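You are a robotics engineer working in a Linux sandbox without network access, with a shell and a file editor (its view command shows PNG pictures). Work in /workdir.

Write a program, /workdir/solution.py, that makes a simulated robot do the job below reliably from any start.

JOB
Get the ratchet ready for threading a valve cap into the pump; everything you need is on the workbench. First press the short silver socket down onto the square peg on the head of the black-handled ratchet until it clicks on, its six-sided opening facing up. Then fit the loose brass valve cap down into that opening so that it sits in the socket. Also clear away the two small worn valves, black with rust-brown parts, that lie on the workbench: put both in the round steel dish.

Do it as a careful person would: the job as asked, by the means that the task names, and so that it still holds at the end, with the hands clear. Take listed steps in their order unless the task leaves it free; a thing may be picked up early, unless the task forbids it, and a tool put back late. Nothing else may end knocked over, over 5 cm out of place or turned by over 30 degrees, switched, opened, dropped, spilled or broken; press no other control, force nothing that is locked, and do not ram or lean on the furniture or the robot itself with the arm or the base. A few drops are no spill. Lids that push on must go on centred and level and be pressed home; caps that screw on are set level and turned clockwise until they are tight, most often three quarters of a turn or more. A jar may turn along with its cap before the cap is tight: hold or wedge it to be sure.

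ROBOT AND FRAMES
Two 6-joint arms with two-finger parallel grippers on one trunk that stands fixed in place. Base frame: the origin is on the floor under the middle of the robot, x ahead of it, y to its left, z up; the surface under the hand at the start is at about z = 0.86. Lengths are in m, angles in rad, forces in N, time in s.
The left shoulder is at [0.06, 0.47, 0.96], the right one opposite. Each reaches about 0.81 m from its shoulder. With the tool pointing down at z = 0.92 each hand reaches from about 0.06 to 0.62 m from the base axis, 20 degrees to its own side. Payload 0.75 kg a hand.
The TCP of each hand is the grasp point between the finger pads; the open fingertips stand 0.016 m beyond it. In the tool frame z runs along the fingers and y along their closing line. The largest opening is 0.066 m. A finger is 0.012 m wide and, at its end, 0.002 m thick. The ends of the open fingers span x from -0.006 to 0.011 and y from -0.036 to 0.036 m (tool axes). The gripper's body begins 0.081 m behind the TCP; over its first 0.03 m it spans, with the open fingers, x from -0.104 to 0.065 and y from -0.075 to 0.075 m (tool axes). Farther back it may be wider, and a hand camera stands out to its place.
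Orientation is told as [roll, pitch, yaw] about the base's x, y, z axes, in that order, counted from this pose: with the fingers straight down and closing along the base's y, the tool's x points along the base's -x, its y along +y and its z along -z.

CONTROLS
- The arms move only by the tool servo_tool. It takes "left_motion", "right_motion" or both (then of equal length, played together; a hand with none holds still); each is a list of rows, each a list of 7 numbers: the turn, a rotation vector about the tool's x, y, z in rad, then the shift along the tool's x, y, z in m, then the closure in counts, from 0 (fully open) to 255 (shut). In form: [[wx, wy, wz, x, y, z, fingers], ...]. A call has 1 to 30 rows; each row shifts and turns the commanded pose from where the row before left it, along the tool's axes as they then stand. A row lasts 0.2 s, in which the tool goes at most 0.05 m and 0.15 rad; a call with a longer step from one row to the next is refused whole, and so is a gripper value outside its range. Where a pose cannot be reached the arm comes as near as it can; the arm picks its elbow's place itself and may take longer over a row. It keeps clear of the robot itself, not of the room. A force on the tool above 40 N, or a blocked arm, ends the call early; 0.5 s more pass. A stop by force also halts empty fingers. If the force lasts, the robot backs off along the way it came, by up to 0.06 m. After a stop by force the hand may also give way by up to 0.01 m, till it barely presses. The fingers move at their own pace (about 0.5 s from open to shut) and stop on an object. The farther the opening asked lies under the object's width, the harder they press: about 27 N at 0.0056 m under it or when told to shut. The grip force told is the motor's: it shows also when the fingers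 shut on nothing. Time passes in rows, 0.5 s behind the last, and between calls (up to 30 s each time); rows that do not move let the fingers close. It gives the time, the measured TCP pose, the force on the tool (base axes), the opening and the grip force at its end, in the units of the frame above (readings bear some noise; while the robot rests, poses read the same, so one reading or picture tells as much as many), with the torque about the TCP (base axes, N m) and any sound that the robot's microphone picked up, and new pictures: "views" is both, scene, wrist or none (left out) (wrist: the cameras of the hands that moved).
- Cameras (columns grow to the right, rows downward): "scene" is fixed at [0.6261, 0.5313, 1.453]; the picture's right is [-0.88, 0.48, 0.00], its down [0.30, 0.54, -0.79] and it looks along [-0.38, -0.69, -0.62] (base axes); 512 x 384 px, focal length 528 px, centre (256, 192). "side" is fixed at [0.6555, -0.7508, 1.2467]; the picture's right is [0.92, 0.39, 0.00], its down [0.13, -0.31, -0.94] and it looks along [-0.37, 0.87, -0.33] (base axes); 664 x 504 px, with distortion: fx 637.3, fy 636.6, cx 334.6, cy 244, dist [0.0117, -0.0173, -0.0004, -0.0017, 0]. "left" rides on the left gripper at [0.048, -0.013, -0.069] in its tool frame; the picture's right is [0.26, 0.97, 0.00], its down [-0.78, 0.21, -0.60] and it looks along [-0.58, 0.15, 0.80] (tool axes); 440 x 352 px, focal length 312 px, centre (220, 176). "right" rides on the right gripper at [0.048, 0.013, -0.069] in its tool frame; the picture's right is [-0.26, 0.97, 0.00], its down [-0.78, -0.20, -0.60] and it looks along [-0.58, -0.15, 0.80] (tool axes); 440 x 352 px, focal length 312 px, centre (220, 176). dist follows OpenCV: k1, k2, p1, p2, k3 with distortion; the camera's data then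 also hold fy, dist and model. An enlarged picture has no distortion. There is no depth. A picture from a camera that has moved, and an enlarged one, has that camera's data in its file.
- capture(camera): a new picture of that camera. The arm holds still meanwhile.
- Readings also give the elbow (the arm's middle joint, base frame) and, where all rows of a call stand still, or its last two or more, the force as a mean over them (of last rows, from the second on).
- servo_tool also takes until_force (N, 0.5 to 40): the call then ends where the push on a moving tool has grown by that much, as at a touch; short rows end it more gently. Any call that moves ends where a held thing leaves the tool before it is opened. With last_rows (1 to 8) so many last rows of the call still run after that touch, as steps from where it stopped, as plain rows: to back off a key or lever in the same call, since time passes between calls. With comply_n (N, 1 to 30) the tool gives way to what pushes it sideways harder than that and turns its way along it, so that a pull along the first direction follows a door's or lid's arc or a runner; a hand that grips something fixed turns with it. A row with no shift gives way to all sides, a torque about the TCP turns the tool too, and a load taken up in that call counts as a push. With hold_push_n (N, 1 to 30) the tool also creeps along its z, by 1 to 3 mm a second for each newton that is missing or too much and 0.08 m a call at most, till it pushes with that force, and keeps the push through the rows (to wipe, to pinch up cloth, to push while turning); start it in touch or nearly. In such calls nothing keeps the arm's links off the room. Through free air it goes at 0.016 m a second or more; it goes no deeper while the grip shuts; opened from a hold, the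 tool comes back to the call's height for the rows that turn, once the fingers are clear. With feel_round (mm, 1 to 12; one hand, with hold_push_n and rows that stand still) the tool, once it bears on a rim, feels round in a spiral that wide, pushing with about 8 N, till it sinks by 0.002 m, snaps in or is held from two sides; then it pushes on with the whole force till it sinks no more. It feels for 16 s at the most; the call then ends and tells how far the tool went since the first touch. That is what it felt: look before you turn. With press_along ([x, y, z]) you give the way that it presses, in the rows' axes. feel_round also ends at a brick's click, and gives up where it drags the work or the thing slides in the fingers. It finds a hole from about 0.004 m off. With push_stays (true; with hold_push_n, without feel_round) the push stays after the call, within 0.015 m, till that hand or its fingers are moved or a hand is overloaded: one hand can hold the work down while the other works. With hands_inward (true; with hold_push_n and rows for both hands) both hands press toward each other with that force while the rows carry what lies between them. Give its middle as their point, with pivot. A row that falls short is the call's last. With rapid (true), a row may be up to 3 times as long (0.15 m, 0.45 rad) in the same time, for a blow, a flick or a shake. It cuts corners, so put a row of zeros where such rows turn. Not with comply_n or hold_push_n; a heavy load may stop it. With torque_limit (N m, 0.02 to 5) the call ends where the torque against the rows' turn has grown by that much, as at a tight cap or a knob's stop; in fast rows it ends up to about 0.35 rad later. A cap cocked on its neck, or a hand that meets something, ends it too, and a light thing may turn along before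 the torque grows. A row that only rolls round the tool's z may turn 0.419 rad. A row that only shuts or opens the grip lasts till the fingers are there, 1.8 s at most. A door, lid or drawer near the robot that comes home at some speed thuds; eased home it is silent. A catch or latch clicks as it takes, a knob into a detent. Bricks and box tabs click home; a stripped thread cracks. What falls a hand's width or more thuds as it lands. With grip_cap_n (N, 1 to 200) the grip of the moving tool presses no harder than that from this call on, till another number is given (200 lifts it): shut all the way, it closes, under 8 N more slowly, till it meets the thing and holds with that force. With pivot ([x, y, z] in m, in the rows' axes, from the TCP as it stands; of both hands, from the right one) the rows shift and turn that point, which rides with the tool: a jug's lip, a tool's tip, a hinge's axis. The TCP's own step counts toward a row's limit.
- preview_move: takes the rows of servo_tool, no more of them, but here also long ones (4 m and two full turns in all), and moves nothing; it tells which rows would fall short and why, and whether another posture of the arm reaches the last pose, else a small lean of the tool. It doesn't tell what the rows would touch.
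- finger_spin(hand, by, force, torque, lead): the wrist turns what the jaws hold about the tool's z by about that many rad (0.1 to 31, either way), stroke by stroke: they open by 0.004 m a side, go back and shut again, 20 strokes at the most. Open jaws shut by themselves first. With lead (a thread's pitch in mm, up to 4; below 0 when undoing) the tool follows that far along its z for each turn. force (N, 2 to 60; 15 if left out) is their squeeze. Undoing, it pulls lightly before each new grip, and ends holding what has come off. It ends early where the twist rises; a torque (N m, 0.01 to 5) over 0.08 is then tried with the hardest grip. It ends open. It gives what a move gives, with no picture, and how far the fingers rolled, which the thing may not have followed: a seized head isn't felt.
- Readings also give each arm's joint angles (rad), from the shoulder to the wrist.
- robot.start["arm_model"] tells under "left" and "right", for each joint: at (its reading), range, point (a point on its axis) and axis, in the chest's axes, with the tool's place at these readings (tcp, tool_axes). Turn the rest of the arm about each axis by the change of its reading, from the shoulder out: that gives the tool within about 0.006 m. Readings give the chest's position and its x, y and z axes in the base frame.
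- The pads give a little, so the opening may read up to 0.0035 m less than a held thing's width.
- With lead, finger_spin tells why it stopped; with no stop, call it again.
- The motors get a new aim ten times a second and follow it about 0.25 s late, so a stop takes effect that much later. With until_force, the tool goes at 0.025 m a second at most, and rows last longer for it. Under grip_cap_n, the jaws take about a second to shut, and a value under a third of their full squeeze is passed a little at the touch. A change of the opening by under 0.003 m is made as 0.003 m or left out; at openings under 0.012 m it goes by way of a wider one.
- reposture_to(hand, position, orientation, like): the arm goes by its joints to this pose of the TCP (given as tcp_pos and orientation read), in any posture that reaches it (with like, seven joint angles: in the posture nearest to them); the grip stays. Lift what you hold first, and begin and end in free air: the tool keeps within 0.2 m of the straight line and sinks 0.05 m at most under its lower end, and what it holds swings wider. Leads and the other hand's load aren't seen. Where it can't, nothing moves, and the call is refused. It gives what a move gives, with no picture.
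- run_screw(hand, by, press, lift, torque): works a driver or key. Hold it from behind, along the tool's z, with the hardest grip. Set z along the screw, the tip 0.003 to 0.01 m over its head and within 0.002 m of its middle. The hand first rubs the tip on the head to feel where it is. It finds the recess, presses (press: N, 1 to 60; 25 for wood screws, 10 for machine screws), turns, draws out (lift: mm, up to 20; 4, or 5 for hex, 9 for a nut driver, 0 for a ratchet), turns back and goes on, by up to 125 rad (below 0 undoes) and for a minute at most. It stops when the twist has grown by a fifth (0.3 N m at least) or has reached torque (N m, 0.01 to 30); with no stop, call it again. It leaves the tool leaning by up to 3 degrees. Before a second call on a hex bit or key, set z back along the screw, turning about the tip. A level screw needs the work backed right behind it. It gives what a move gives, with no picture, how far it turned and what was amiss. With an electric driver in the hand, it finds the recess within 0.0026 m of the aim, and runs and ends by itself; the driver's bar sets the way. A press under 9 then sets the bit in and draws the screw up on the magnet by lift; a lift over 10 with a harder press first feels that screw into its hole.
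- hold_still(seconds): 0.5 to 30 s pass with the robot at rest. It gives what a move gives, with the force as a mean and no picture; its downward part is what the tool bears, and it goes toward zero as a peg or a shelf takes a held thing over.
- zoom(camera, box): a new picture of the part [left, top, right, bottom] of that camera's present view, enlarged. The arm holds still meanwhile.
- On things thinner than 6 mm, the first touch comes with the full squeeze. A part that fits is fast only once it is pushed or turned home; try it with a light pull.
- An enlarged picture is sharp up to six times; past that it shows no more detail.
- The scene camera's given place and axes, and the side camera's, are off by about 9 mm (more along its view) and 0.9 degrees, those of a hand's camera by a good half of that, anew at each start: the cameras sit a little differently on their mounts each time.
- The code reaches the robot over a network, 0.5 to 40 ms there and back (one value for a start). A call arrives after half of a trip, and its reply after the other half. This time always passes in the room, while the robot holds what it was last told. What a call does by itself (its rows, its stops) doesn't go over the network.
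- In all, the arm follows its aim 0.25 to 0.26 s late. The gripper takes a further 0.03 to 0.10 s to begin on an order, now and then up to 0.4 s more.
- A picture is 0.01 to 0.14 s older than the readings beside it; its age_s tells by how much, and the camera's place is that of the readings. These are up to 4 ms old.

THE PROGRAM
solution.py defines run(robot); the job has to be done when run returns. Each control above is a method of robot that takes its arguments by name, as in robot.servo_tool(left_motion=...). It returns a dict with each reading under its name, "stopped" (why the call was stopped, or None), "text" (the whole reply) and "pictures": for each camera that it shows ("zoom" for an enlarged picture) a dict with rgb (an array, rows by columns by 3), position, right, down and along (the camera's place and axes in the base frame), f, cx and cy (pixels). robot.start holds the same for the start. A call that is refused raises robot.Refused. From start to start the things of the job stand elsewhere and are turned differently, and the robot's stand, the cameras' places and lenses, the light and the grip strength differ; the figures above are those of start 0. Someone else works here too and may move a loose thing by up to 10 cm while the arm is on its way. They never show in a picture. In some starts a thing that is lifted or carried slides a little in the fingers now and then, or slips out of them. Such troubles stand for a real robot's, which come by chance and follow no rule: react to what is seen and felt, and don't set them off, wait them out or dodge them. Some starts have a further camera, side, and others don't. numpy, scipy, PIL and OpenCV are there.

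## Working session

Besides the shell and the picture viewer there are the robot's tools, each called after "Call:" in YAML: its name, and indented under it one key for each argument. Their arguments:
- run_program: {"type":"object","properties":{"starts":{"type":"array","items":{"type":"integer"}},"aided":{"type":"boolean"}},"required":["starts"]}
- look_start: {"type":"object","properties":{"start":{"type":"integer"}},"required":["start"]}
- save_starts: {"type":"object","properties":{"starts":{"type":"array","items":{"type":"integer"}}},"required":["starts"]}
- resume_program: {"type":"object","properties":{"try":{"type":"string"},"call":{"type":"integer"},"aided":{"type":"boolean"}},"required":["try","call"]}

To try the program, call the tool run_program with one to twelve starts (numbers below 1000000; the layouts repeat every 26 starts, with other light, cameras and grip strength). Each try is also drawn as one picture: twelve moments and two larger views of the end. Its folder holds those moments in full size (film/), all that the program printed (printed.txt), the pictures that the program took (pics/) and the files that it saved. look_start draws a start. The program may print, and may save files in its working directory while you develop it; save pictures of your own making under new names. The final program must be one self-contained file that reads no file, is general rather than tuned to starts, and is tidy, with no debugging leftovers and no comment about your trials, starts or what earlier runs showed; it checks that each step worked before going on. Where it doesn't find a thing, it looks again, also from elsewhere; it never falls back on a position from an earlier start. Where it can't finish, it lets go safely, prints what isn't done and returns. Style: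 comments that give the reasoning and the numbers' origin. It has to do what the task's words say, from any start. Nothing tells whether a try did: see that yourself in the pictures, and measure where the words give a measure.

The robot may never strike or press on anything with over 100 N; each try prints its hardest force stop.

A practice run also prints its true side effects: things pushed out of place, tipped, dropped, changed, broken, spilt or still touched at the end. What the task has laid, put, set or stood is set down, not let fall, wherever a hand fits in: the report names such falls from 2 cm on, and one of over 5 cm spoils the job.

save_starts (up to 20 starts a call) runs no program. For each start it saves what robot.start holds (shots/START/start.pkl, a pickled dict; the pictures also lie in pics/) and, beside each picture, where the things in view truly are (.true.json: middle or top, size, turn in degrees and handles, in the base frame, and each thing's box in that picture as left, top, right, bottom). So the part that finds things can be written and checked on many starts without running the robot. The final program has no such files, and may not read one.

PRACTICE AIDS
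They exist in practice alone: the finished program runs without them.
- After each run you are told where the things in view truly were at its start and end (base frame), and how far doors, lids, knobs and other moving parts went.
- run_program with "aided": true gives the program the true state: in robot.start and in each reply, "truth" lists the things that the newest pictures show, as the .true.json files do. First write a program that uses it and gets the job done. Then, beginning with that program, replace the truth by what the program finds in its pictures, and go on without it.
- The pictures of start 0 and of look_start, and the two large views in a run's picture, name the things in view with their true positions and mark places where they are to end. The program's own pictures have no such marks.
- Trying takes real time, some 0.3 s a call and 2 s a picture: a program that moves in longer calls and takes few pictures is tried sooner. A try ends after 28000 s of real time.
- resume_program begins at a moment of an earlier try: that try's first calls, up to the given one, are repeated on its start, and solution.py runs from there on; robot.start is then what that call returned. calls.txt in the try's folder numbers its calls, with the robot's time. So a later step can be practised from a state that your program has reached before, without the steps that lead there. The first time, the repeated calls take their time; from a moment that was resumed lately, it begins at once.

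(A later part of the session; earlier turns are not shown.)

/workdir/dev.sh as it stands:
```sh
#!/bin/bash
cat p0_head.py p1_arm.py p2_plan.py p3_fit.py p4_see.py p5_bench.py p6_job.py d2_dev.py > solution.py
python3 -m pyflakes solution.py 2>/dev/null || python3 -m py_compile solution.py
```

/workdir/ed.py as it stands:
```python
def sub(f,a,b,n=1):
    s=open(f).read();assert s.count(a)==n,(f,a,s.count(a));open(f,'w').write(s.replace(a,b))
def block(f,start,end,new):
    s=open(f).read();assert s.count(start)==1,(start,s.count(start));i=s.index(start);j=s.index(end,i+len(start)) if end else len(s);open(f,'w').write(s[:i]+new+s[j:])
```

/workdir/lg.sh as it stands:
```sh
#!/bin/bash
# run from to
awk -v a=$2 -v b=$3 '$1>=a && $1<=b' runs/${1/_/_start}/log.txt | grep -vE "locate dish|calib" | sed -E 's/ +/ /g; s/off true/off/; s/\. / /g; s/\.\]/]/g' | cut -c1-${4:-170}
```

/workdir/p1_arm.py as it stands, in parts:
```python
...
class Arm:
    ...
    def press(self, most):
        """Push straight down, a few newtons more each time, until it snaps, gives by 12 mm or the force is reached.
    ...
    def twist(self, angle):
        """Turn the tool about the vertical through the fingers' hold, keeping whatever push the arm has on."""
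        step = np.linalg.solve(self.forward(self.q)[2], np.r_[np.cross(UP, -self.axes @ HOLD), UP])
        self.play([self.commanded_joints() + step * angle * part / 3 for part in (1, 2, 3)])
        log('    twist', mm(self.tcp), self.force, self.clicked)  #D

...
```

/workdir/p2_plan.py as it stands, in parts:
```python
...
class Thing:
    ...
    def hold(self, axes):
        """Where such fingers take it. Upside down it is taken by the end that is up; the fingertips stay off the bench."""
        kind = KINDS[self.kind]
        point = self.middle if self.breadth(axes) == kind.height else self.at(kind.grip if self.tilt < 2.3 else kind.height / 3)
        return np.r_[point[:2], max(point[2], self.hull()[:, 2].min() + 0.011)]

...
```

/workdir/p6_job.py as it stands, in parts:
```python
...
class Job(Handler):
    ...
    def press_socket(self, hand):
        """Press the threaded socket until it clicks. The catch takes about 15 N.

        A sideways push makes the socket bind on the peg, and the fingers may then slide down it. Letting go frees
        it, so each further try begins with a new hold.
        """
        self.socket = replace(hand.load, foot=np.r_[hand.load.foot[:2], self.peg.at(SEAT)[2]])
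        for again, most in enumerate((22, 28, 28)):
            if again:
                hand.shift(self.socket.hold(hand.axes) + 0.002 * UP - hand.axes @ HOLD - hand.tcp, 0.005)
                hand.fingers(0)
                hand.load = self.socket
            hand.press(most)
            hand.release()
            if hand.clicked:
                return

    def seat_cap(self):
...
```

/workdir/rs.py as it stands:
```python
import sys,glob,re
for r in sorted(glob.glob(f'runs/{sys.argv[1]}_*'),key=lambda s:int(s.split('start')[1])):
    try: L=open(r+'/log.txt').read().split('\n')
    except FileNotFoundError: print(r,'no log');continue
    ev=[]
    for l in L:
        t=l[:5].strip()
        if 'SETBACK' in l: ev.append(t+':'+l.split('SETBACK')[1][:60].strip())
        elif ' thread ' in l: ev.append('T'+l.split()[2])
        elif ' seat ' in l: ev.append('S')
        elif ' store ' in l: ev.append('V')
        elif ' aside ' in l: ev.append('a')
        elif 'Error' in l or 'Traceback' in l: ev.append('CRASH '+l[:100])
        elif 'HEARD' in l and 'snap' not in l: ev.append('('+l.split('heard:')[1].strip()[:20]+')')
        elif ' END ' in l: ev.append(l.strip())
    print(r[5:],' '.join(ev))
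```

```bash
cd /workdir && python3 - <<'E'
from ed import *
block('p6_job.py','''        """Press the threaded socket until it clicks.''','''        self.socket = replace(hand.load''','''        """Press the threaded socket until it clicks. The catch takes about 15 N.

        A sideways push, or a clockwise twist against the ratchet's pawl, makes the socket bind on the peg. Twisting it
        the free way under the push loosens it, and so does letting go: each further try begins with a new hold.
        """
''')
sub('p6_job.py','enumerate((22, 28, 28))','enumerate((22, 28, 28, 28))')
sub('p6_job.py','''            hand.press(most)
''','''            hand.press(most)
            for _ in range(3):
                if not hand.clicked:
                    hand.twist(0.06)
''')
E
./dev.sh; mkdir -p old/v055; cp p*.py old/v055/
```

```text
(no output)
```

Call:
run_program:
  starts: [37,51,27,39,40,41,44,46]
  aided: true

```text
start 37: the program ran to its end; ended at 273 s after 257 calls; force stops 0; side effects: none; picture: runs/055_start37/film.png
truly, at the start (base frame, m): ratchet wrench drive middle [0.31, -0.008, 0.887], turned to -0.0 degrees (shut 0.0, open 360.0); brass valve cap middle [0.376, 0.002, 0.873], turned -141.0 degrees; wrench socket middle [0.36, 0.286, 0.876], turned 54.0 degrees; worn valve middle [0.385, -0.06, 0.869], turned -68.0 degrees; steel parts dish middle [0.363, -0.256, 0.881], turned 23.0 degrees; worn valve middle [0.448, 0.052, 0.869], turned 144.0 degrees; ratchet wrench middle [0.31, 0.103, 0.874], turned -90.0 degrees; coupler sleeve middle [0.568, 0.168, 1.209], slid to -0.0 (shut 0.0, open 0.005); wheel middle [0.543, -0.134, 0.962], turned to -0.0 degrees (shut 0.0, open 360.0); on button middle [0.566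, -0.162, 1.214], slid to -0.0 (shut 0.0, open 0.004); relief valve middle [0.63, 0.011, 1.144], turned 0.0 degrees; flat screwdriver middle [0.502, 0.417, 0.87], turned 1.0 degrees; brass blanking plug middle [0.635, 0.033, 1.208], turned 0.0 degrees; pressure knob middle [0.639, 0.168, 1.279], turned to 0.0 degrees (shut 0.0, open 330.0)
truly, at the end (base frame, m): ratchet wrench drive middle [0.313, -0.007, 0.887], turned to 2.8 degrees (shut 0.0, open 360.0); brass valve cap middle [0.312, -0.009, 0.91], turned -180.0 degrees; wrench socket middle [0.313, -0.007, 0.898], turned 5.0 degrees; worn valve middle [0.387, -0.253, 0.883], turned -97.0 degrees; steel parts dish middle [0.363, -0.256, 0.881], turned 23.0 degrees; worn valve middle [0.339, -0.253, 0.883], turned 115.0 degrees; ratchet wrench middle [0.312, 0.104, 0.874], turned -89.0 degrees; coupler sleeve middle [0.568, 0.168, 1.209], slid to -0.0 (shut 0.0, open 0.005); on button middle [0.566, -0.162, 1.214], slid to -0.0 (shut 0.0, open 0.004); flat screwdriver middle [0.502, 0.417, 0.87], turned 1.0 degrees; wheel middle [0.543, -0.134, 0.962], turned to -0.0 degrees (shut 0.0, open 360.0); pressure knob middle [0.639, 0.168, 1.279], turned to 0.0 degrees (shut 0.0, open 330.0)
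truly, parts that move: ratchet wrench drive turns from 0 (shut) to 360 (open) degrees: -0 at the start, -0.2 to 4.3 on the way, 2.8 at the end; coupler sleeve slides from 0 (shut) to 5 (open) mm: -0 at the start, -0 to -0 on the way, -0 at the end; wheel turns from 0 (shut) to 360 (open) degrees: -0 at the start, -0 to -0 on the way, -0 at the end; on button slides from 0 (shut) to 4 (open) mm: -0 at the start, -0 to -0 on the way, -0 at the end; pressure knob turns from 0 (shut) to 330 (open) degrees: 0 at the start, 0 to 0 on the way, 0 at the end; torque setting grip turns from 0 (shut) to 300 (open) degrees: 0 at the start, 0 to 0 on the way, 0 at the end; pliers handle turns from 0 (shut) to 24 (open) degrees: 16 at the start, 16 to 16 on the way, 16 at the end; ratchet wrench reversing dial turns from 0 (shut) to 40 (open) degrees: -0 at the start, -0 to 0.3 on the way, 0 at the end
Done: the socket has clicked on, the cap sits in it, and both valves are in the dish.

start 51: the program ran to its end; ended at 775 s after 684 calls; force stops 0; side effects: none; picture: runs/055_start51/film.png
truly, at the start (base frame, m): ratchet wrench drive middle [0.31, 0.042, 0.887], turned to -0.0 degrees (shut 0.0, open 360.0); brass valve cap middle [0.261, 0.199, 0.873], turned 66.0 degrees; wrench socket middle [0.397, 0.317, 0.876], turned -3.0 degrees; worn valve middle [0.454, 0.096, 0.869], turned 119.0 degrees; steel parts dish middle [0.35, -0.109, 0.881], turned -43.0 degrees; worn valve middle [0.48, -0.045, 0.869], turned -164.0 degrees; coupler sleeve middle [0.568, 0.218, 1.209], slid to -0.0 (shut 0.0, open 0.005); ratchet wrench middle [0.31, 0.153, 0.874], turned -90.0 degrees; wheel middle [0.543, -0.084, 0.962], turned to -0.0 degrees (shut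 0.0, open 360.0); off button middle [0.566, -0.112, 1.194], slid to -0.0 (shut 0.0, open 0.004); flat screwdriver middle [0.502, 0.467, 0.87], turned 1.0 degrees; on button middle [0.566, -0.112, 1.214], slid to -0.0 (shut 0.0, open 0.004); torque setting grip middle [0.399, 0.559, 0.874], turned to 0.0 degrees (shut 0.0, open 300.0); relief valve middle [0.63, 0.061, 1.144], turned 0.0 degrees; pressure knob middle [0.639, 0.218, 1.279], turned to 0.0 degrees (shut 0.0, open 330.0); brass blanking plug middle [0.635, 0.083, 1.208], turned 0.0 degrees
truly, at the end (base frame, m): ratchet wrench drive middle [0.306, 0.039, 0.887], turned to 0.1 degrees (shut 0.0, open 360.0); brass valve cap middle [0.306, 0.038, 0.91], turned 64.0 degrees; wrench socket middle [0.306, 0.039, 0.898], turned 3.0 degrees; worn valve middle [0.344, -0.085, 0.883], turned 118.0 degrees; steel parts dish middle [0.35, -0.109, 0.881], turned -43.0 degrees; worn valve middle [0.348, -0.128, 0.883], turned 165.0 degrees; ratchet wrench middle [0.308, 0.15, 0.874], turned -91.0 degrees; coupler sleeve middle [0.568, 0.218, 1.209], slid to -0.0 (shut 0.0, open 0.005); off button middle [0.566, -0.112, 1.194], slid to -0.0 (shut 0.0, open 0.004); on button middle [0.566, -0.112, 1.214], slid to -0.0 (shut 0.0, open 0.004); flat screwdriver middle [0.502, 0.467, 0.87], turned 1.0 degrees; warning tag middle [0.639, -0.256, 1.099], turned to -0.0 degrees (shut 0.0, open 80.0); wheel middle [0.543, -0.084, 0.962], turned to -0.0 degrees (shut 0.0, open 360.0); torque setting grip middle [0.399, 0.559, 0.874], turned to 0.0 degrees (shut 0.0, open 300.0); pressure knob middle [0.639, 0.218, 1.279], turned to 0.0 degrees (shut 0.0, open 330.0); relief valve middle [0.63, 0.061, 1.144], turned 0.0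 degrees
truly, parts that move: ratchet wrench drive turns from 0 (shut) to 360 (open) degrees: -0 at the start, -0.1 to 0.1 on the way, 0.1 at the end; coupler sleeve slides from 0 (shut) to 5 (open) mm: -0 at the start, -0 to -0 on the way, -0 at the end; wheel turns from 0 (shut) to 360 (open) degrees: -0 at the start, -0 to -0 on the way, -0 at the end; off button slides from 0 (shut) to 4 (open) mm: -0 at the start, -0 to -0 on the way, -0 at the end; on button slides from 0 (shut) to 4 (open) mm: -0 at the start, -0 to -0 on the way, -0 at the end; torque setting grip turns from 0 (shut) to 300 (open) degrees: 0 at the start, 0 to 0 on the way, 0 at the end; pressure knob turns from 0 (shut) to 330 (open) degrees: 0 at the start, 0 to 0 on the way, 0 at the end; warning tag turns from 0 (shut) to 80 (open) degrees: -0 at the start, -0 to -0 on the way, -0 at the end
Looking again: the cap is not where it was.
Looking again: stopped in row 4 (left hand): the held thing left the tool; the commanded pose is now the measured one.
Looking again: a part cannot be brought into a good place.
Looking again: stopped in row 1 (left hand): the held thing left the tool; the commanded pose is now the measured one.
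Done: the socket has clicked on, the cap sits in it, and both valves are in the dish.

start 27: the program ran to its end; ended at 262 s after 255 calls; force stops 0; side effects: none; picture: runs/055_start27/film.png
truly, at the start (base frame, m): ratchet wrench drive middle [0.31, -0.058, 0.887], turned to -0.0 degrees (shut 0.0, open 360.0); brass valve cap middle [0.459, 0.075, 0.873], turned -94.0 degrees; wrench socket middle [0.449, 0.008, 0.876], turned 50.0 degrees; worn valve middle [0.417, -0.053, 0.869], turned 163.0 degrees; steel parts dish middle [0.38, -0.228, 0.881], turned 1.0 degrees; worn valve middle [0.471, -0.048, 0.869], turned -9.0 degrees; ratchet wrench middle [0.31, 0.053, 0.874], turned -90.0 degrees; wheel middle [0.543, -0.184, 0.962], turned to -0.0 degrees (shut 0.0, open 360.0); off button middle [0.566, -0.212, 1.194], slid to -0.0 (shut 0.0, open 0.004); on button middle [0.566, -0.212, 1.214], slid to -0.0 (shut 0.0, open 0.004); coupler sleeve middle [0.568, 0.118, 1.209], slid to -0.0 (shut 0.0, open 0.005); relief valve middle [0.63, -0.039, 1.144], turned 0.0 degrees; warning tag middle [0.639, -0.355, 1.099], turned to -0.0 degrees (shut 0.0, open 80.0); brass blanking plug middle [0.635, -0.017, 1.208], turned 0.0 degrees; flat screwdriver middle [0.502, 0.368, 0.87], turned 1.0 degrees; motor fan middle [0.725, -0.251, 1.172], turned to 0.0 degrees (shut 0.0, open 360.0)
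truly, at the end (base frame, m): ratchet wrench drive middle [0.312, -0.061, 0.887], turned to 4.5 degrees (shut 0.0, open 360.0); brass valve cap middle [0.311, -0.063, 0.91], turned -144.0 degrees; wrench socket middle [0.312, -0.061, 0.898], turned 100.0 degrees; worn valve middle [0.396, -0.202, 0.883], turned 175.0 degrees; steel parts dish middle [0.38, -0.228, 0.881], turned 1.0 degrees; worn valve middle [0.367, -0.243, 0.883], turned 90.0 degrees; off button middle [0.566, -0.212, 1.194], slid to -0.0 (shut 0.0, open 0.004); on button middle [0.566, -0.212, 1.214], slid to -0.0 (shut 0.0, open 0.004); flat screwdriver middle [0.502, 0.368, 0.87], turned 1.0 degrees; torque setting grip middle [0.398, 0.459, 0.874], turned to 0.0 degrees (shut 0.0, open 300.0); wheel middle [0.543, -0.184, 0.962], turned to -0.0 degrees (shut 0.0, open 360.0); ratchet wrench middle [0.311, 0.049, 0.874], turned -89.0 degrees; coupler sleeve middle [0.568, 0.118, 1.209], slid to -0.0 (shut 0.0, open 0.005); warning tag middle [0.639, -0.355, 1.099], turned to -0.0 degrees (shut 0.0, open 80.0); long-nose pliers middle [0.403, 0.537, 0.866], turned 8.0 degrees; pliers handle middle [0.378, 0.57, 0.866], turned to 16.0 degrees (shut 0.0, open 24.0)
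truly, parts that move: ratchet wrench drive turns from 0 (shut) to 360 (open) degrees: -0 at the start, -0.1 to 4.5 on the way, 4.5 at the end; wheel turns from 0 (shut) to 360 (open) degrees: -0 at the start, -0 to -0 on the way, -0 at the end; off button slides from 0 (shut) to 4 (open) mm: -0 at the start, -0 to -0 on the way, -0 at the end; on button slides from 0 (shut) to 4 (open) mm: -0 at the start, -0 to -0 on the way, -0 at the end; coupler sleeve slides from 0 (shut) to 5 (open) mm: -0 at the start, -0 to -0 on the way, -0 at the end; warning tag turns from 0 (shut) to 80 (open) degrees: -0 at the start, -0 to -0 on the way, -0 at the end; motor fan turns from 0 (shut) to 360 (open) degrees: 0 at the start, 0 to 0 on the way, 0 at the end; torque setting grip turns from 0 (shut) to 300 (open) degrees: 0 at the start, 0 to 0 on the way, 0 at the end
Done: the socket has clicked on, the cap sits in it, and both valves are in the dish.

start 39: the program ran to its end; ended at 290 s after 291 calls; force stops 0; side effects: none; picture: runs/055_start39/film.png
truly, at the start (base frame, m): ratchet wrench drive middle [0.36, -0.008, 0.887], turned to -0.0 degrees (shut 0.0, open 360.0); brass valve cap middle [0.527, 0.161, 0.873], turned -147.0 degrees; wrench socket middle [0.431, 0.244, 0.876], turned 149.0 degrees; worn valve middle [0.363, -0.077, 0.869], turned 117.0 degrees; steel parts dish middle [0.371, -0.21, 0.881], turned 102.0 degrees; worn valve middle [0.457, 0.126, 0.869], turned 106.0 degrees; ratchet wrench reversing dial middle [0.36, -0.008, 0.863], turned to -0.0 degrees (shut 0.0, open 40.0); ratchet wrench middle [0.36, 0.103, 0.874], turned -90.0 degrees; coupler sleeve middle [0.618, 0.168, 1.209], slid to -0.0 (shut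 0.0, open 0.005); wheel middle [0.593, -0.134, 0.962], turned to -0.0 degrees (shut 0.0, open 360.0); off button middle [0.616, -0.162, 1.194], slid to -0.0 (shut 0.0, open 0.004); on button middle [0.616, -0.162, 1.214], slid to -0.0 (shut 0.0, open 0.004); flat screwdriver middle [0.552, 0.417, 0.87], turned 1.0 degrees; relief valve middle [0.68, 0.011, 1.144], turned 0.0 degrees; torque setting grip middle [0.449, 0.509, 0.874], turned to 0.0 degrees (shut 0.0, open 300.0); brass blanking plug middle [0.685, 0.033, 1.208], turned 0.0 degrees
truly, at the end (base frame, m): ratchet wrench drive middle [0.36, -0.008, 0.887], turned to -0.1 degrees (shut 0.0, open 360.0); brass valve cap middle [0.362, -0.007, 0.91], turned 156.0 degrees; wrench socket middle [0.36, -0.008, 0.898], turned 96.0 degrees; worn valve middle [0.382, -0.186, 0.883], turned 64.0 degrees; steel parts dish middle [0.371, -0.21, 0.881], turned 102.0 degrees; worn valve middle [0.362, -0.231, 0.883], turned 59.0 degrees; ratchet wrench middle [0.36, 0.103, 0.874], turned -90.0 degrees; flat screwdriver middle [0.552, 0.417, 0.87], turned 1.0 degrees; off button middle [0.616, -0.162, 1.194], slid to -0.0 (shut 0.0, open 0.004); on button middle [0.616, -0.162, 1.214], slid to -0.0 (shut 0.0, open 0.004); coupler sleeve middle [0.618, 0.168, 1.209], slid to -0.0 (shut 0.0, open 0.005); torque setting grip middle [0.449, 0.509, 0.874], turned to 0.0 degrees (shut 0.0, open 300.0); wheel middle [0.593, -0.134, 0.962], turned to -0.0 degrees (shut 0.0, open 360.0); ratchet wrench reversing dial middle [0.36, -0.008, 0.863], turned to 0.1 degrees (shut 0.0, open 40.0); warning tag middle [0.689, -0.306, 1.099], turned to -0.0 degrees (shut 0.0, open 80.0)
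truly, parts that move: ratchet wrench drive turns from 0 (shut) to 360 (open) degrees: -0 at the start, -0.1 to 0.1 on the way, -0.1 at the end; ratchet wrench reversing dial turns from 0 (shut) to 40 (open) degrees: -0 at the start, -0 to 0.1 on the way, 0.1 at the end; coupler sleeve slides from 0 (shut) to 5 (open) mm: -0 at the start, -0 to -0 on the way, -0 at the end; wheel turns from 0 (shut) to 360 (open) degrees: -0 at the start, -0 to -0 on the way, -0 at the end; off button slides from 0 (shut) to 4 (open) mm: -0 at the start, -0 to -0 on the way, -0 at the end; on button slides from 0 (shut) to 4 (open) mm: -0 at the start, -0 to -0 on the way, -0 at the end; torque setting grip turns from 0 (shut) to 300 (open) degrees: 0 at the start, 0 to 0 on the way, 0 at the end; warning tag turns from 0 (shut) to 80 (open) degrees: -0 at the start, -0 to -0 on the way, -0 at the end
Done: the socket has clicked on, the cap sits in it, and both valves are in the dish.

start 40: the program ran to its end; ended at 316 s after 288 calls; force stops 0; side effects: none; picture: runs/055_start40/film.png
truly, at the start (base frame, m): ratchet wrench drive middle [0.36, -0.058, 0.887], turned to -0.0 degrees (shut 0.0, open 360.0); brass valve cap middle [0.406, 0.122, 0.873], turned -155.0 degrees; wrench socket middle [0.464, 0.228, 0.876], turned 162.0 degrees; worn valve middle [0.423, 0.002, 0.869], turned -144.0 degrees; steel parts dish middle [0.38, -0.317, 0.881], turned -41.0 degrees; worn valve middle [0.312, -0.059, 0.869], turned -55.0 degrees; ratchet wrench middle [0.36, 0.053, 0.874], turned -90.0 degrees; wheel middle [0.593, -0.184, 0.962], turned to -0.0 degrees (shut 0.0, open 360.0); coupler sleeve middle [0.618, 0.118, 1.209], slid to -0.0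 (shut 0.0, open 0.005); off button middle [0.616, -0.212, 1.194], slid to -0.0 (shut 0.0, open 0.004); on button middle [0.616, -0.212, 1.214], slid to -0.0 (shut 0.0, open 0.004); flat screwdriver middle [0.552, 0.367, 0.87], turned 1.0 degrees; brass blanking plug middle [0.685, -0.017, 1.208], turned 0.0 degrees
truly, at the end (base frame, m): ratchet wrench drive middle [0.363, -0.06, 0.887], turned to -0.1 degrees (shut 0.0, open 360.0); brass valve cap middle [0.361, -0.061, 0.91], turned -82.0 degrees; wrench socket middle [0.363, -0.06, 0.898], turned 98.0 degrees; worn valve middle [0.386, -0.333, 0.883], turned 118.0 degrees; steel parts dish middle [0.38, -0.317, 0.881], turned -41.0 degrees; worn valve middle [0.388, -0.292, 0.883], turned -56.0 degrees; ratchet wrench middle [0.361, 0.051, 0.874], turned -89.0 degrees; torque setting grip middle [0.449, 0.459, 0.874], turned to 0.0 degrees (shut 0.0, open 300.0); flat screwdriver middle [0.552, 0.367, 0.87], turned 1.0 degrees; off button middle [0.616, -0.212, 1.194], slid to -0.0 (shut 0.0, open 0.004); on button middle [0.616, -0.212, 1.214], slid to -0.0 (shut 0.0, open 0.004); wheel middle [0.593, -0.184, 0.962], turned to -0.0 degrees (shut 0.0, open 360.0); coupler sleeve middle [0.618, 0.118, 1.209], slid to -0.0 (shut 0.0, open 0.005); warning tag middle [0.689, -0.356, 1.099], turned to -0.0 degrees (shut 0.0, open 80.0)
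truly, parts that move: ratchet wrench drive turns from 0 (shut) to 360 (open) degrees: -0 at the start, -0.1 to 0.5 on the way, -0.1 at the end; wheel turns from 0 (shut) to 360 (open) degrees: -0 at the start, -0 to -0 on the way, -0 at the end; coupler sleeve slides from 0 (shut) to 5 (open) mm: -0 at the start, -0 to -0 on the way, -0 at the end; off button slides from 0 (shut) to 4 (open) mm: -0 at the start, -0 to -0 on the way, -0 at the end; on button slides from 0 (shut) to 4 (open) mm: -0 at the start, -0 to -0 on the way, -0 at the end; warning tag turns from 0 (shut) to 80 (open) degrees: -0 at the start, -0 to -0 on the way, -0 at the end; torque setting grip turns from 0 (shut) to 300 (open) degrees: 0 at the start, 0 to 0 on the way, 0 at the end; pressure knob turns from 0 (shut) to 330 (open) degrees: 0 at the start, 0 to 0 on the way, 0 at the end
Looking again: the socket is not where it was.
Done: the socket has clicked on, the cap sits in it, and both valves are in the dish.

start 41: the program ran to its end; ended at 311 s after 294 calls; force stops 0; side effects: none; picture: runs/055_start41/film.png
truly, at the start (base frame, m): ratchet wrench drive middle [0.31, -0.008, 0.887], turned to -0.0 degrees (shut 0.0, open 360.0); brass valve cap middle [0.428, -0.033, 0.873], turned 89.0 degrees; wrench socket middle [0.44, 0.198, 0.876], turned 20.0 degrees; worn valve middle [0.47, -0.029, 0.869], turned -70.0 degrees; steel parts dish middle [0.314, -0.249, 0.881], turned -13.0 degrees; worn valve middle [0.357, 0.053, 0.869], turned -74.0 degrees; ratchet wrench middle [0.31, 0.103, 0.874], turned -90.0 degrees; coupler sleeve middle [0.568, 0.168, 1.209], slid to -0.0 (shut 0.0, open 0.005); wheel middle [0.543, -0.134, 0.962], turned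 to -0.0 degrees (shut 0.0, open 360.0); off button middle [0.566, -0.162, 1.194], slid to -0.0 (shut 0.0, open 0.004); on button middle [0.566, -0.162, 1.214], slid to -0.0 (shut 0.0, open 0.004); brass blanking plug middle [0.635, 0.033, 1.208], turned 0.0 degrees; pressure knob middle [0.639, 0.168, 1.279], turned to 0.0 degrees (shut 0.0, open 330.0); flat screwdriver middle [0.502, 0.417, 0.87], turned 1.0 degrees
truly, at the end (base frame, m): ratchet wrench drive middle [0.321, -0.007, 0.887], turned to 0.9 degrees (shut 0.0, open 360.0); brass valve cap middle [0.32, -0.006, 0.91], turned 129.0 degrees; wrench socket middle [0.321, -0.007, 0.898], turned 10.0 degrees; worn valve middle [0.3, -0.269, 0.883], turned -3.0 degrees; steel parts dish middle [0.314, -0.249, 0.881], turned -13.0 degrees; worn valve middle [0.324, -0.228, 0.883], turned -91.0 degrees; ratchet wrench middle [0.316, 0.104, 0.874], turned -87.0 degrees; off button middle [0.566, -0.162, 1.194], slid to -0.0 (shut 0.0, open 0.004); coupler sleeve middle [0.568, 0.168, 1.209], slid to -0.0 (shut 0.0, open 0.005); on button middle [0.566, -0.162, 1.214], slid to -0.0 (shut 0.0, open 0.004); flat screwdriver middle [0.502, 0.417, 0.87], turned 1.0 degrees; wheel middle [0.543, -0.134, 0.962], turned to -0.0 degrees (shut 0.0, open 360.0); pressure knob middle [0.639, 0.168, 1.279], turned to 0.0 degrees (shut 0.0, open 330.0)
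truly, parts that move: ratchet wrench drive turns from 0 (shut) to 360 (open) degrees: -0 at the start, -0.1 to 0.9 on the way, 0.9 at the end; coupler sleeve slides from 0 (shut) to 5 (open) mm: -0 at the start, -0 to -0 on the way, -0 at the end; wheel turns from 0 (shut) to 360 (open) degrees: -0 at the start, -0 to -0 on the way, -0 at the end; off button slides from 0 (shut) to 4 (open) mm: -0 at the start, -0 to -0 on the way, -0 at the end; on button slides from 0 (shut) to 4 (open) mm: -0 at the start, -0 to -0 on the way, -0 at the end; pressure knob turns from 0 (shut) to 330 (open) degrees: 0 at the start, 0 to 0 on the way, 0 at the end; torque setting grip turns from 0 (shut) to 300 (open) degrees: 0 at the start, 0 to 0 on the way, 0 at the end; pliers handle turns from 0 (shut) to 24 (open) degrees: 16 at the start, 16 to 16 on the way, 16 at the end
Done: the socket has clicked on, the cap sits in it, and both valves are in the dish.

start 44: the program ran to its end; ended at 328 s after 346 calls; force stops 0; side effects: none; picture: runs/055_start44/film.png
truly, at the start (base frame, m): ratchet wrench drive middle [0.31, 0.042, 0.887], turned to -0.0 degrees (shut 0.0, open 360.0); brass valve cap middle [0.472, 0.064, 0.873], turned 81.0 degrees; wrench socket middle [0.46, 0.183, 0.876], turned -49.0 degrees; worn valve middle [0.419, 0.04, 0.869], turned -172.0 degrees; steel parts dish middle [0.365, -0.173, 0.881], turned 127.0 degrees; worn valve middle [0.361, -0.005, 0.869], turned -57.0 degrees; ratchet wrench middle [0.31, 0.153, 0.874], turned -90.0 degrees; ratchet wrench reversing dial middle [0.31, 0.042, 0.863], turned to -0.0 degrees (shut 0.0, open 40.0); coupler sleeve middle [0.568, 0.218, 1.209], slid to -0.0 (shut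 0.0, open 0.005); wheel middle [0.543, -0.084, 0.962], turned to -0.0 degrees (shut 0.0, open 360.0); off button middle [0.566, -0.112, 1.194], slid to -0.0 (shut 0.0, open 0.004); on button middle [0.566, -0.112, 1.214], slid to -0.0 (shut 0.0, open 0.004); pressure knob middle [0.639, 0.218, 1.279], turned to 0.0 degrees (shut 0.0, open 330.0); flat screwdriver middle [0.502, 0.467, 0.87], turned 1.0 degrees; pressure washer middle [0.725, 0.021, 1.315], turned -90.0 degrees
truly, at the end (base frame, m): ratchet wrench drive middle [0.315, 0.044, 0.887], turned to 28.6 degrees (shut 0.0, open 360.0); brass valve cap middle [0.316, 0.042, 0.91], turned 70.0 degrees; wrench socket middle [0.315, 0.044, 0.898], turned -54.0 degrees; worn valve middle [0.345, -0.194, 0.883], turned -170.0 degrees; steel parts dish middle [0.365, -0.173, 0.881], turned 127.0 degrees; worn valve middle [0.377, -0.154, 0.883], turned -57.0 degrees; ratchet wrench middle [0.312, 0.155, 0.874], turned -89.0 degrees; coupler sleeve middle [0.568, 0.218, 1.209], slid to -0.0 (shut 0.0, open 0.005); off button middle [0.566, -0.112, 1.194], slid to -0.0 (shut 0.0, open 0.004); on button middle [0.566, -0.112, 1.214], slid to -0.0 (shut 0.0, open 0.004); flat screwdriver middle [0.502, 0.467, 0.87], turned 1.0 degrees; ratchet wrench reversing dial middle [0.315, 0.044, 0.863], turned to 0.0 degrees (shut 0.0, open 40.0); wheel middle [0.543, -0.084, 0.962], turned to -0.0 degrees (shut 0.0, open 360.0); torque setting grip middle [0.399, 0.559, 0.874], turned to 0.0 degrees (shut 0.0, open 300.0); pressure knob middle [0.639, 0.218, 1.279], turned to 0.0 degrees (shut 0.0, open 330.0); long-nose pliers middle [0.403, 0.637, 0.866], turned 8.0 degrees
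truly, parts that move: ratchet wrench drive turns from 0 (shut) to 360 (open) degrees: -0 at the start, -0 to 28.6 on the way, 28.6 at the end; ratchet wrench reversing dial turns from 0 (shut) to 40 (open) degrees: -0 at the start, -0 to -0 on the way, 0 at the end; coupler sleeve slides from 0 (shut) to 5 (open) mm: -0 at the start, -0 to -0 on the way, -0 at the end; wheel turns from 0 (shut) to 360 (open) degrees: -0 at the start, -0 to -0 on the way, -0 at the end; off button slides from 0 (shut) to 4 (open) mm: -0 at the start, -0 to -0 on the way, -0 at the end; on button slides from 0 (shut) to 4 (open) mm: -0 at the start, -0 to -0 on the way, -0 at the end; pressure knob turns from 0 (shut) to 330 (open) degrees: 0 at the start, 0 to 0 on the way, 0 at the end; torque setting grip turns from 0 (shut) to 300 (open) degrees: 0 at the start, 0 to 0 on the way, 0 at the end
Looking again: the socket is not where it was.
Done: the socket has clicked on, the cap sits in it, and both valves are in the dish.

start 46: the program ran to its end; ended at 618 s after 522 calls; force stops 2, the hardest at 48 N; side effects: none; picture: runs/055_start46/film.png
truly, at the start (base frame, m): ratchet wrench drive middle [0.36, -0.008, 0.887], turned to -0.0 degrees (shut 0.0, open 360.0); brass valve cap middle [0.516, 0.031, 0.873], turned 122.0 degrees; wrench socket middle [0.455, 0.291, 0.876], turned 114.0 degrees; worn valve middle [0.415, -0.06, 0.869], turned 130.0 degrees; steel parts dish middle [0.448, -0.234, 0.881], turned 3.0 degrees; worn valve middle [0.529, -0.103, 0.869], turned 37.0 degrees; ratchet wrench middle [0.36, 0.103, 0.874], turned -90.0 degrees; ratchet wrench reversing dial middle [0.36, -0.008, 0.863], turned to -0.0 degrees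 (shut 0.0, open 40.0); coupler sleeve middle [0.618, 0.168, 1.209], slid to -0.0 (shut 0.0, open 0.005); wheel middle [0.593, -0.134, 0.962], turned to -0.0 degrees (shut 0.0, open 360.0); off button middle [0.616, -0.162, 1.194], slid to -0.0 (shut 0.0, open 0.004); flat screwdriver middle [0.552, 0.418, 0.87], turned 1.0 degrees; on button middle [0.616, -0.162, 1.214], slid to -0.0 (shut 0.0, open 0.004); relief valve middle [0.68, 0.011, 1.144], turned 0.0 degrees; torque setting grip middle [0.448, 0.509, 0.874], turned to 0.0 degrees (shut 0.0, open 300.0); brass blanking plug middle [0.685, 0.033, 1.208], turned 0.0 degrees
truly, at the end (base frame, m): ratchet wrench drive middle [0.36, -0.008, 0.887], turned to -0.1 degrees (shut 0.0, open 360.0); brass valve cap middle [0.359, -0.008, 0.91], turned -89.0 degrees; wrench socket middle [0.36, -0.008, 0.898], turned 92.0 degrees; worn valve middle [0.472, -0.205, 0.883], turned -167.0 degrees; steel parts dish middle [0.448, -0.234, 0.881], turned 4.0 degrees; worn valve middle [0.466, -0.261, 0.883], turned 35.0 degrees; ratchet wrench middle [0.36, 0.103, 0.874], turned -90.0 degrees; flat screwdriver middle [0.552, 0.418, 0.87], turned 1.0 degrees; coupler sleeve middle [0.618, 0.168, 1.209], slid to -0.0 (shut 0.0, open 0.005); torque setting grip middle [0.448, 0.509, 0.874], turned to 0.0 degrees (shut 0.0, open 300.0); off button middle [0.616, -0.162, 1.194], slid to -0.0 (shut 0.0, open 0.004); on button middle [0.616, -0.162, 1.214], slid to -0.0 (shut 0.0, open 0.004); ratchet wrench reversing dial middle [0.36, -0.008, 0.863], turned to 0.1 degrees (shut 0.0, open 40.0); wheel middle [0.593, -0.133, 0.962], turned to -0.0 degrees (shut 0.0, open 360.0); long-nose pliers middle [0.453, 0.587, 0.866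], turned 8.0 degrees; warning tag middle [0.689, -0.305, 1.099], turned to -0.0 degrees (shut 0.0, open 80.0)
truly, parts that move: ratchet wrench drive turns from 0 (shut) to 360 (open) degrees: -0 at the start, -0.2 to -0 on the way, -0.1 at the end; ratchet wrench reversing dial turns from 0 (shut) to 40 (open) degrees: -0 at the start, -0 to 0.1 on the way, 0.1 at the end; coupler sleeve slides from 0 (shut) to 5 (open) mm: -0 at the start, -0 to -0 on the way, -0 at the end; wheel turns from 0 (shut) to 360 (open) degrees: -0 at the start, -0 to -0 on the way, -0 at the end; off button slides from 0 (shut) to 4 (open) mm: -0 at the start, -0 to -0 on the way, -0 at the end; on button slides from 0 (shut) to 4 (open) mm: -0 at the start, -0 to -0 on the way, -0 at the end; torque setting grip turns from 0 (shut) to 300 (open) degrees: 0 at the start, 0 to 0 on the way, 0 at the end; warning tag turns from 0 (shut) to 80 (open) degrees: -0 at the start, -0 to -0 on the way, -0 at the end
Looking again: the cap is not where it was.
Looking again: no loose cap is to be seen.
Looking again: stopped in row 6 (right hand): the force on the tool passed its limit at 46 N (the readings are from after the stop); the commanded pose is now the measured one.
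Looking again: no loose cap is to be seen.
Looking again: stopped in row 7 (right hand): the force on the tool passed its limit at 48 N (the readings are from after the stop); the commanded pose is now the measured one.
Done: the socket has clicked on, the cap sits in it, and both valves are in the dish.
```

```bash
cd /workdir; python3 rs.py 055; grep -c twist runs/055_*/log.txt; ./lg.sh 055_46 100 460 170 | grep -vE "press|vantage|move|load" | head -100
```

```text
055_start27 T0 S V V 262 END cpu 18
055_start37 T0 S V V 273 END cpu 19
055_start39 T0 S V a V 290 END cpu 21
055_start40 43:the socket is not where it was T0 S V V 316 END cpu 25
055_start41 T0 T1 S V V 311 END cpu 23
055_start44 43:the socket is not where it was T0 S S S V V 328 END cpu 28
055_start46 T0 109:the cap is not where it was 176:no loose cap is to be seen 240:stopped in row 6 (right hand): the force on the tool passed 307:no loose cap is to be seen 346:stopped in row 7 (right hand): the force on the tool passed a a S V V 618 END cpu 48
055_start51 T0 128:the cap is not where it was a a S 266:stopped in row 4 (left hand): the held thing left the tool; a a a a 450:a part cannot be brought into a good place a S 569:stopped in row 1 (left hand): the held thing left the tool; S V V 775 END cpu 53
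runs/055_start27/log.txt:0
runs/055_start37/log.txt:2
runs/055_start39/log.txt:0
runs/055_start40/log.txt:0
runs/055_start41/log.txt:0
runs/055_start44/log.txt:0
runs/055_start46/log.txt:0
runs/055_start51/log.txt:0
 100 #29 locate peg(359,-6,0 t0 y-21 s0.10) d [-1.6 0.7 0.4] | off [-1 2 0] tilt None
 100 #30 locate socket(360,-10,23 t1 y-1 s0.57) d [-0.6 -2.7 1.5] | off [ 1 -2 2] tilt 0
 100 #31 locate socket(361,-10,23 t1 y-2 s0.61) d [ 0.3 -0.4 -0.5] | off [ 1 -2 1] tilt 0
 100 #31 locate socket(361,-10,23 t1 y-26 s0.66) d [-0 -0 0] | off [ 1 -2 1] tilt 0
 100 inspect [557 15.2 860 ] [left yaw -60 lean 17 cost 2.8]
 104 notice cap(523,15,0 t0 y0 s0.90)
 104 #33 identify cap(517,28,3 t1 y3 s0.67) d [-6.3 12.3 3.2] | off [ 1 -3 3] tilt 0
 104 #34 locate cap(517,28,3 t1 y3 s0.70) d [-0.1 0 0.1] | off [ 1 -3 3] tilt 0
 104 fetch cap(517,28,3 t1 y3 s0.70) direct [left yaw -57 lean 30 cost 1.0] best [left yaw -57 lean 30 cost 1.0]
 109 #35 locate cap(548,37,11 t2 y2 s0.17) d [31.4 9.1 7.3] | off [-48 22 13] tilt 78
 109 #36 locate cap(553,42,11 t1 y2 s0.26) d [4.6 4.8 0.1] | off [-43 27 13] tilt 78
 109 SETBACK the cap is not where it was
 136 survey ratchet(365,-56,0 t0 y96 s0.46) dish(467,-261,2 t4 y-0 s0.86) washer(583,-143,102 t92 y174 s0.82) valve(410,-64,0 t0 y0 s1.00) valve(523,-105,0 t0 y0 s1.00) v
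 136 inspect [365.4 -56.1 875 ] [right yaw 60 lean 17 cost 0.0]
 142 #43 locate peg(415,-67,-8 t1 y26 s0.42) d [ 49.8 -11.3 -7.6] | off [ 55 -59 -8] tilt None
 142 #44 locate peg(411,-66,-7 t0 y19 s0.46) d [-4.6 1.4 0.7] | off [ 51 -58 -7] tilt None
 142 #45 locate socket(364,-10,22 t2 y4 s0.69) d [-1.4 46.3 -0.1] | off [ 4 -2 -0] tilt 0
 142 #46 locate socket(364,-10,22 t2 y3 s0.64) d [ 0.2 0.2 -0.3] | off [ 4 -1 -0] tilt 0
 142 #46 locate socket(364,-9,21 t2 y32 s0.60) d [ 0.2 0.3 -0.3] | off [ 4 -1 -1] tilt 0
 142 inspect [587.5 15 860 ] [right yaw 45 lean 40 cost 1.5]
 147 notice
 147 inspect [410 -63.5 860 ] [right yaw 45 lean 17 cost 0.0]
 151 notice valve(418,-63,0 t0 y0 s1.00)
 151 inspect [ 523.4 -104.8 860 ] [right yaw 45 lean 17 cost 0.0]
 153 notice valve(528,-107,0 t0 y0 s1.00) cap(580,-10,0 t0 y0 s0.47)
 153 inspect [579.6 -9.6 860 ] [left yaw -15 lean 40 cost 1.1]
 162 notice
 162 inspect [437 -80.2 860 ] [left yaw -75 lean 17 cost 2.0]
 168 notice valve(414,-60,0 t0 y0 s1.00) valve(526,-100,0 t0 y0 s0.50)
 168 inspect [ 558.6 -127.6 860 ] [right yaw 0 lean 17 cost 0.5]
 176 notice valve(534,-107,0 t0 y0 s1.00)
 176 SETBACK no loose cap is to be seen
 202 survey ratchet(366,-46,0 t0 y96 s0.52) dish(444,-237,4 t1 y1 s0.84) washer(579,-142,102 t92 y178 s0.88) valve(409,-62,0 t0 y0 s1.00) valve(523,-105,0 t0 y0 s1.00) va
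 202 inspect [365.6 -46.5 875 ] [right yaw 60 lean 17 cost 0.0]
 208 #59 locate peg(359,-20,7 t0 y-25 s0.16) d [-6.2 26.7 6.9] | off [ -0 -12 7] tilt None
 208 #60 locate peg(356,-27,14 t1 y-51 s0.21) d [-3.6 -7.7 7.5] | off [ -4 -19 14] tilt None
 208 #61 locate socket(364,-10,22 t2 y2 s0.69) d [-1.4 36.7 0.2] | off [ 4 -2 0] tilt 0
 208 #62 locate socket(364,-9,22 t2 y3 s0.65) d [ 0.2 0.3 -0.5] | off [ 4 -1 -0] tilt 0
 208 #62 locate socket(365,-9,22 t2 y32 s0.64) d [ 0.1 0.2 -0.2] | off [ 4 -1 -0] tilt 0
 208 inspect [585.2 13.5 860 ] [left yaw -60 lean 29 cost 0.4]
 216 notice
 216 inspect [409.2 -61.8 860 ] [right yaw -240 lean 6 cost 2.1]
 225 notice valve(420,-70,0 t0 y0 s1.00)
 225 inspect [ 522.5 -105 860 ] [right yaw -15 lean 17 cost 1.1]
 232 notice valve(541,-109,0 t0 y0 s1.00)
 232 inspect [434 -80 860] [right yaw 15 lean 17 cost 0.4]
 234 notice valve(423,-60,0 t0 y0 s1.00) cap(540,-104,0 t0 y0 s0.29)
 234 inspect [ 539.5 -103.9 860 ] [right yaw 60 lean 17 cost 8.4]
 239 notice valve(526,-112,0 t0 y0 s1.00) cap(579,-17,0 t0 y0 s0.45)
 239 inspect [578.6 -17.3 860 ] [right yaw 45 lean 17 cost 52.5]
 240 SETBACK stopped in row 6 (right hand): the force on the tool passed its limit at 46 N (the readings are from after the stop); the commanded pose is now the measured 
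 268 survey ratchet(362,-58,0 t0 y93 s0.54) dish(459,-249,5 t2 y1 s0.87) washer(584,-143,102 t92 y177 s0.93) valve(413,-66,0 t0 y0 s1.00) valve(524,-107,0 t0 y0 s1.00) va
 268 inspect [361.8 -58 875 ] [right yaw 60 lean 17 cost 0.0]
 274 #74 locate peg(413,-64,-11 t1 y21 s0.35) d [ 50.8 -5.7 -10.5] | off [ 53 -56 -10] tilt None
 274 #75 locate peg(417,-59,-18 t1 y53 s0.37) d [ 4.4 4.4 -7.5] | off [ 57 -51 -18] tilt None
 274 #76 locate socket(363,-10,21 t2 y-2 s0.64) d [ 1.3 48.2 -1 ] | off [ 3 -2 -1] tilt 0
 274 #77 locate socket(363,-9,21 t2 y0 s0.60) d [ 0.2 0.5 -0.3] | off [ 3 -1 -1] tilt 0
 274 #77 locate socket(363,-9,21 t2 y33 s0.60) d [ 0 0.1 -0.1] | off [ 3 -1 -1] tilt 0
 274 inspect [587 14.9 860 ] [right yaw 15 lean 40 cost 1.1]
 280 notice
 280 inspect [412.6 -65.7 860 ] [left yaw -90 lean 17 cost 1.3]
 290 notice valve(413,-61,0 t0 y0 s1.00) socket(337,-36,0 t0 y0 s0.22)
 290 inspect [ 524 -106.9 860 ] [right yaw 0 lean 17 cost 0.6]
 298 notice valve(537,-105,0 t0 y0 s1.00)
 298 inspect [ 551.4 -126.7 860 ] [right yaw -15 lean 17 cost 1.1]
 300 notice valve(537,-107,0 t0 y0 s1.00)
 300 inspect [412.8 -61.1 860 ] [right yaw -240 lean 17 cost 1.9]
 307 notice valve(417,-73,0 t0 y0 s1.00) socket(330,18,0 t0 y0 s0.17)
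 307 SETBACK no loose cap is to be seen
 337 survey ratchet(365,-50,0 t0 y96 s0.44) dish(467,-260,5 t4 y-2 s0.86) washer(630,-147,102 t96 y-180 s0.70) valve(408,-61,0 t0 y0 s1.00) valve(522,-102,0 t0 y0 s1.00) 
 337 inspect [365.4 -50.3 875 ] [right yaw 60 lean 17 cost 0.0]
 344 #89 locate peg(357,-21,6 t0 y-26 s0.18) d [-8.2 29.6 6.5] | off [ -3 -13 6] tilt None
 344 #90 locate peg(359,-18,6 t1 y-5 s0.20) d [ 2 3.2 -0.6] | off [ -1 -10 6] tilt None
 344 #91 locate socket(362,-10,22 t2 y-1 s0.68) d [-3 40.7 -0.4] | off [ 2 -2 -0] tilt 0
 344 #92 locate socket(363,-9,21 t2 y0 s0.62) d [ 0.2 0.5 -0.4] | off [ 2 -1 -1] tilt 0
 344 #92 locate socket(363,-9,21 t1 y33 s0.55) d [-0 -0 -0] | off [ 2 -1 -1] tilt 0
 344 inspect [587.6 13.2 860 ] [right yaw 60 lean 40 cost 0.9]
 346 SETBACK stopped in row 7 (right hand): the force on the tool passed its limit at 48 N (the readings are from after the stop); the commanded pose is now the measured 
 375 survey ratchet(361,-19,0 t0 y93 s0.53) dish(465,-258,4 t4 y-2 s0.86) washer(581,-140,102 t92 y176 s0.93) valve(410,-64,0 t0 y0 s1.00) valve(524,-106,0 t0 y0 s1.00) v
 375 inspect [361.4 -19.3 875 ] [left yaw -60 lean 17 cost 0.0]
 382 #99 locate peg(364,-11,-6 t0 y47 s0.05) d [ 2.3 8.4 -6 ] | off [ 4 -3 -6] tilt None
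 382 #100 locate socket(361,-10,23 t1 y1 s0.60) d [-0.9 9.1 0.8] | off [ 1 -2 1] tilt 0
 382 #101 locate socket(361,-11,22 t1 y1 s0.63) d [ 0.2 -0.4 -0.4] | off [ 1 -2 0] tilt 0
 382 #101 locate socket(361,-11,23 t1 y-26 s0.64) d [-0.1 0.1 0.1] | off [ 1 -2 0] tilt 0
 382 inspect [586.9 13.3 860 ] [left yaw -15 lean 29 cost 0.8]
 388 notice cap(587,17,0 t0 y0 s0.92)
 388 #103 identify cap(585,23,7 t77 y40 s0.73) d [-1.3 5.8 6.6] | off [-0 2 -1] tilt 78
 388 #104 locate cap(585,23,7 t77 y40 s0.73) d [ 0.2 -0 -0 ] | off [ 0 2 -1] tilt 78
 388 fetch cap(585,23,7 t77 y40 s0.73) direct None best [left yaw -28 lean 48 cost 38.1]
 394 #105 locate cap(587,24,9 t77 y40 s0.72) d [1.9 1.3 2.2] | off [2 4 2] tilt 78
 394 #106 locate cap(587,24,9 t77 y40 s0.71) d [0 0 0.1] | off [2 4 2] tilt 78
 399 #107 locate cap(588,24,9 t77 y40 s0.71) d [ 0.6 -0.2 0.1] | off [3 4 2] tilt 78
 401 opening 0.0241
 403 aside [left yaw -60 lean 48 cost 12.8] cap(424,271,8 t77 y8 s0.68)
 419 inspect [430 260 860] [left yaw 75 lean 6 cost 3.9]
 432 notice cap(422,254,0 t0 y0 s1.00) socket(499,395,0 t0 y0 s0.15)
 432 #111 identify cap(415,269,7 t77 y7 s0.66) d [-7.3 15.4 7.3] | off [-4 1 0] tilt 78
 432 #112 locate cap(415,270,7 t77 y7 s0.66) d [ 0 0.3 -0.5] | off [-4 1 -0] tilt 78
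 432 fetch cap(415,270,7 t77 y7 s0.66) direct None best [left yaw -62 lean -28 cost 20.1]
 442 #113 locate cap(419,265,4 t78 y7 s0.62) d [ 3.7 -4.6 -2.7] | off [-1 -4 -3] tilt 78
```

```bash
cd /workdir && cat sv.py | head -30; python3 sv.py 055_46 47f 50f 63f 77f 78f 102f
```

```text
import sys
exec(open('vt.py').read())
def shape_of(f): return {'head':CAP_HEAD,'out':MOUNTED_OUTSIDE,'on':MOUNTED,'close':DISH_CLOSE}.get(f[7]) or SHAPES[f[1]]
def pic(d,size=330,full=False,only=None,gain=1.2):
    v=view_of(d,1e9);fits=[f for f in d['fits'] if not only or f[1] in only]
    px=[shape_of(f).outline(v,f[3],f[2])[1] for f in fits]
    if full or not px or 'depth' in d: b=np.array([0,-44,440,396.])
    else: P=np.vstack(px);c=(P.min(0)+P.max(0))/2;h=np.ptp(P,axis=0).max()/2*1.3;b=np.r_[c-h,c+h]
    s=size/(b[2]-b[0]);raw=draw(v,[],b,s,gain);im=raw.copy()
    for k,p in enumerate(px):
        for q in p: cv2.circle(im,tuple(np.round((q-b[:2])*s*8).astype(int).clip(-99999,99999).tolist()),7,[(255,0,0),(0,255,255),(0,255,0)][k%3],-1,cv2.LINE_AA,3)
    return im,d['id']+' '+' '.join('%s%.2f'%(f[1],f[4]) for f in fits)
if __name__=='__main__':
    out=[];run=None
    for a in sys.argv[1:]:
        if '_' in a: D=data(a.replace('_','_start') if 'start' not in a else a)
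        else: out.append(pic(D[int(a.rstrip('f'))],full=a.endswith('f')))
    montage([o[0] for o in out],'m.png',min(4,len(out)),(330,330),[o[1] for o in out])
```

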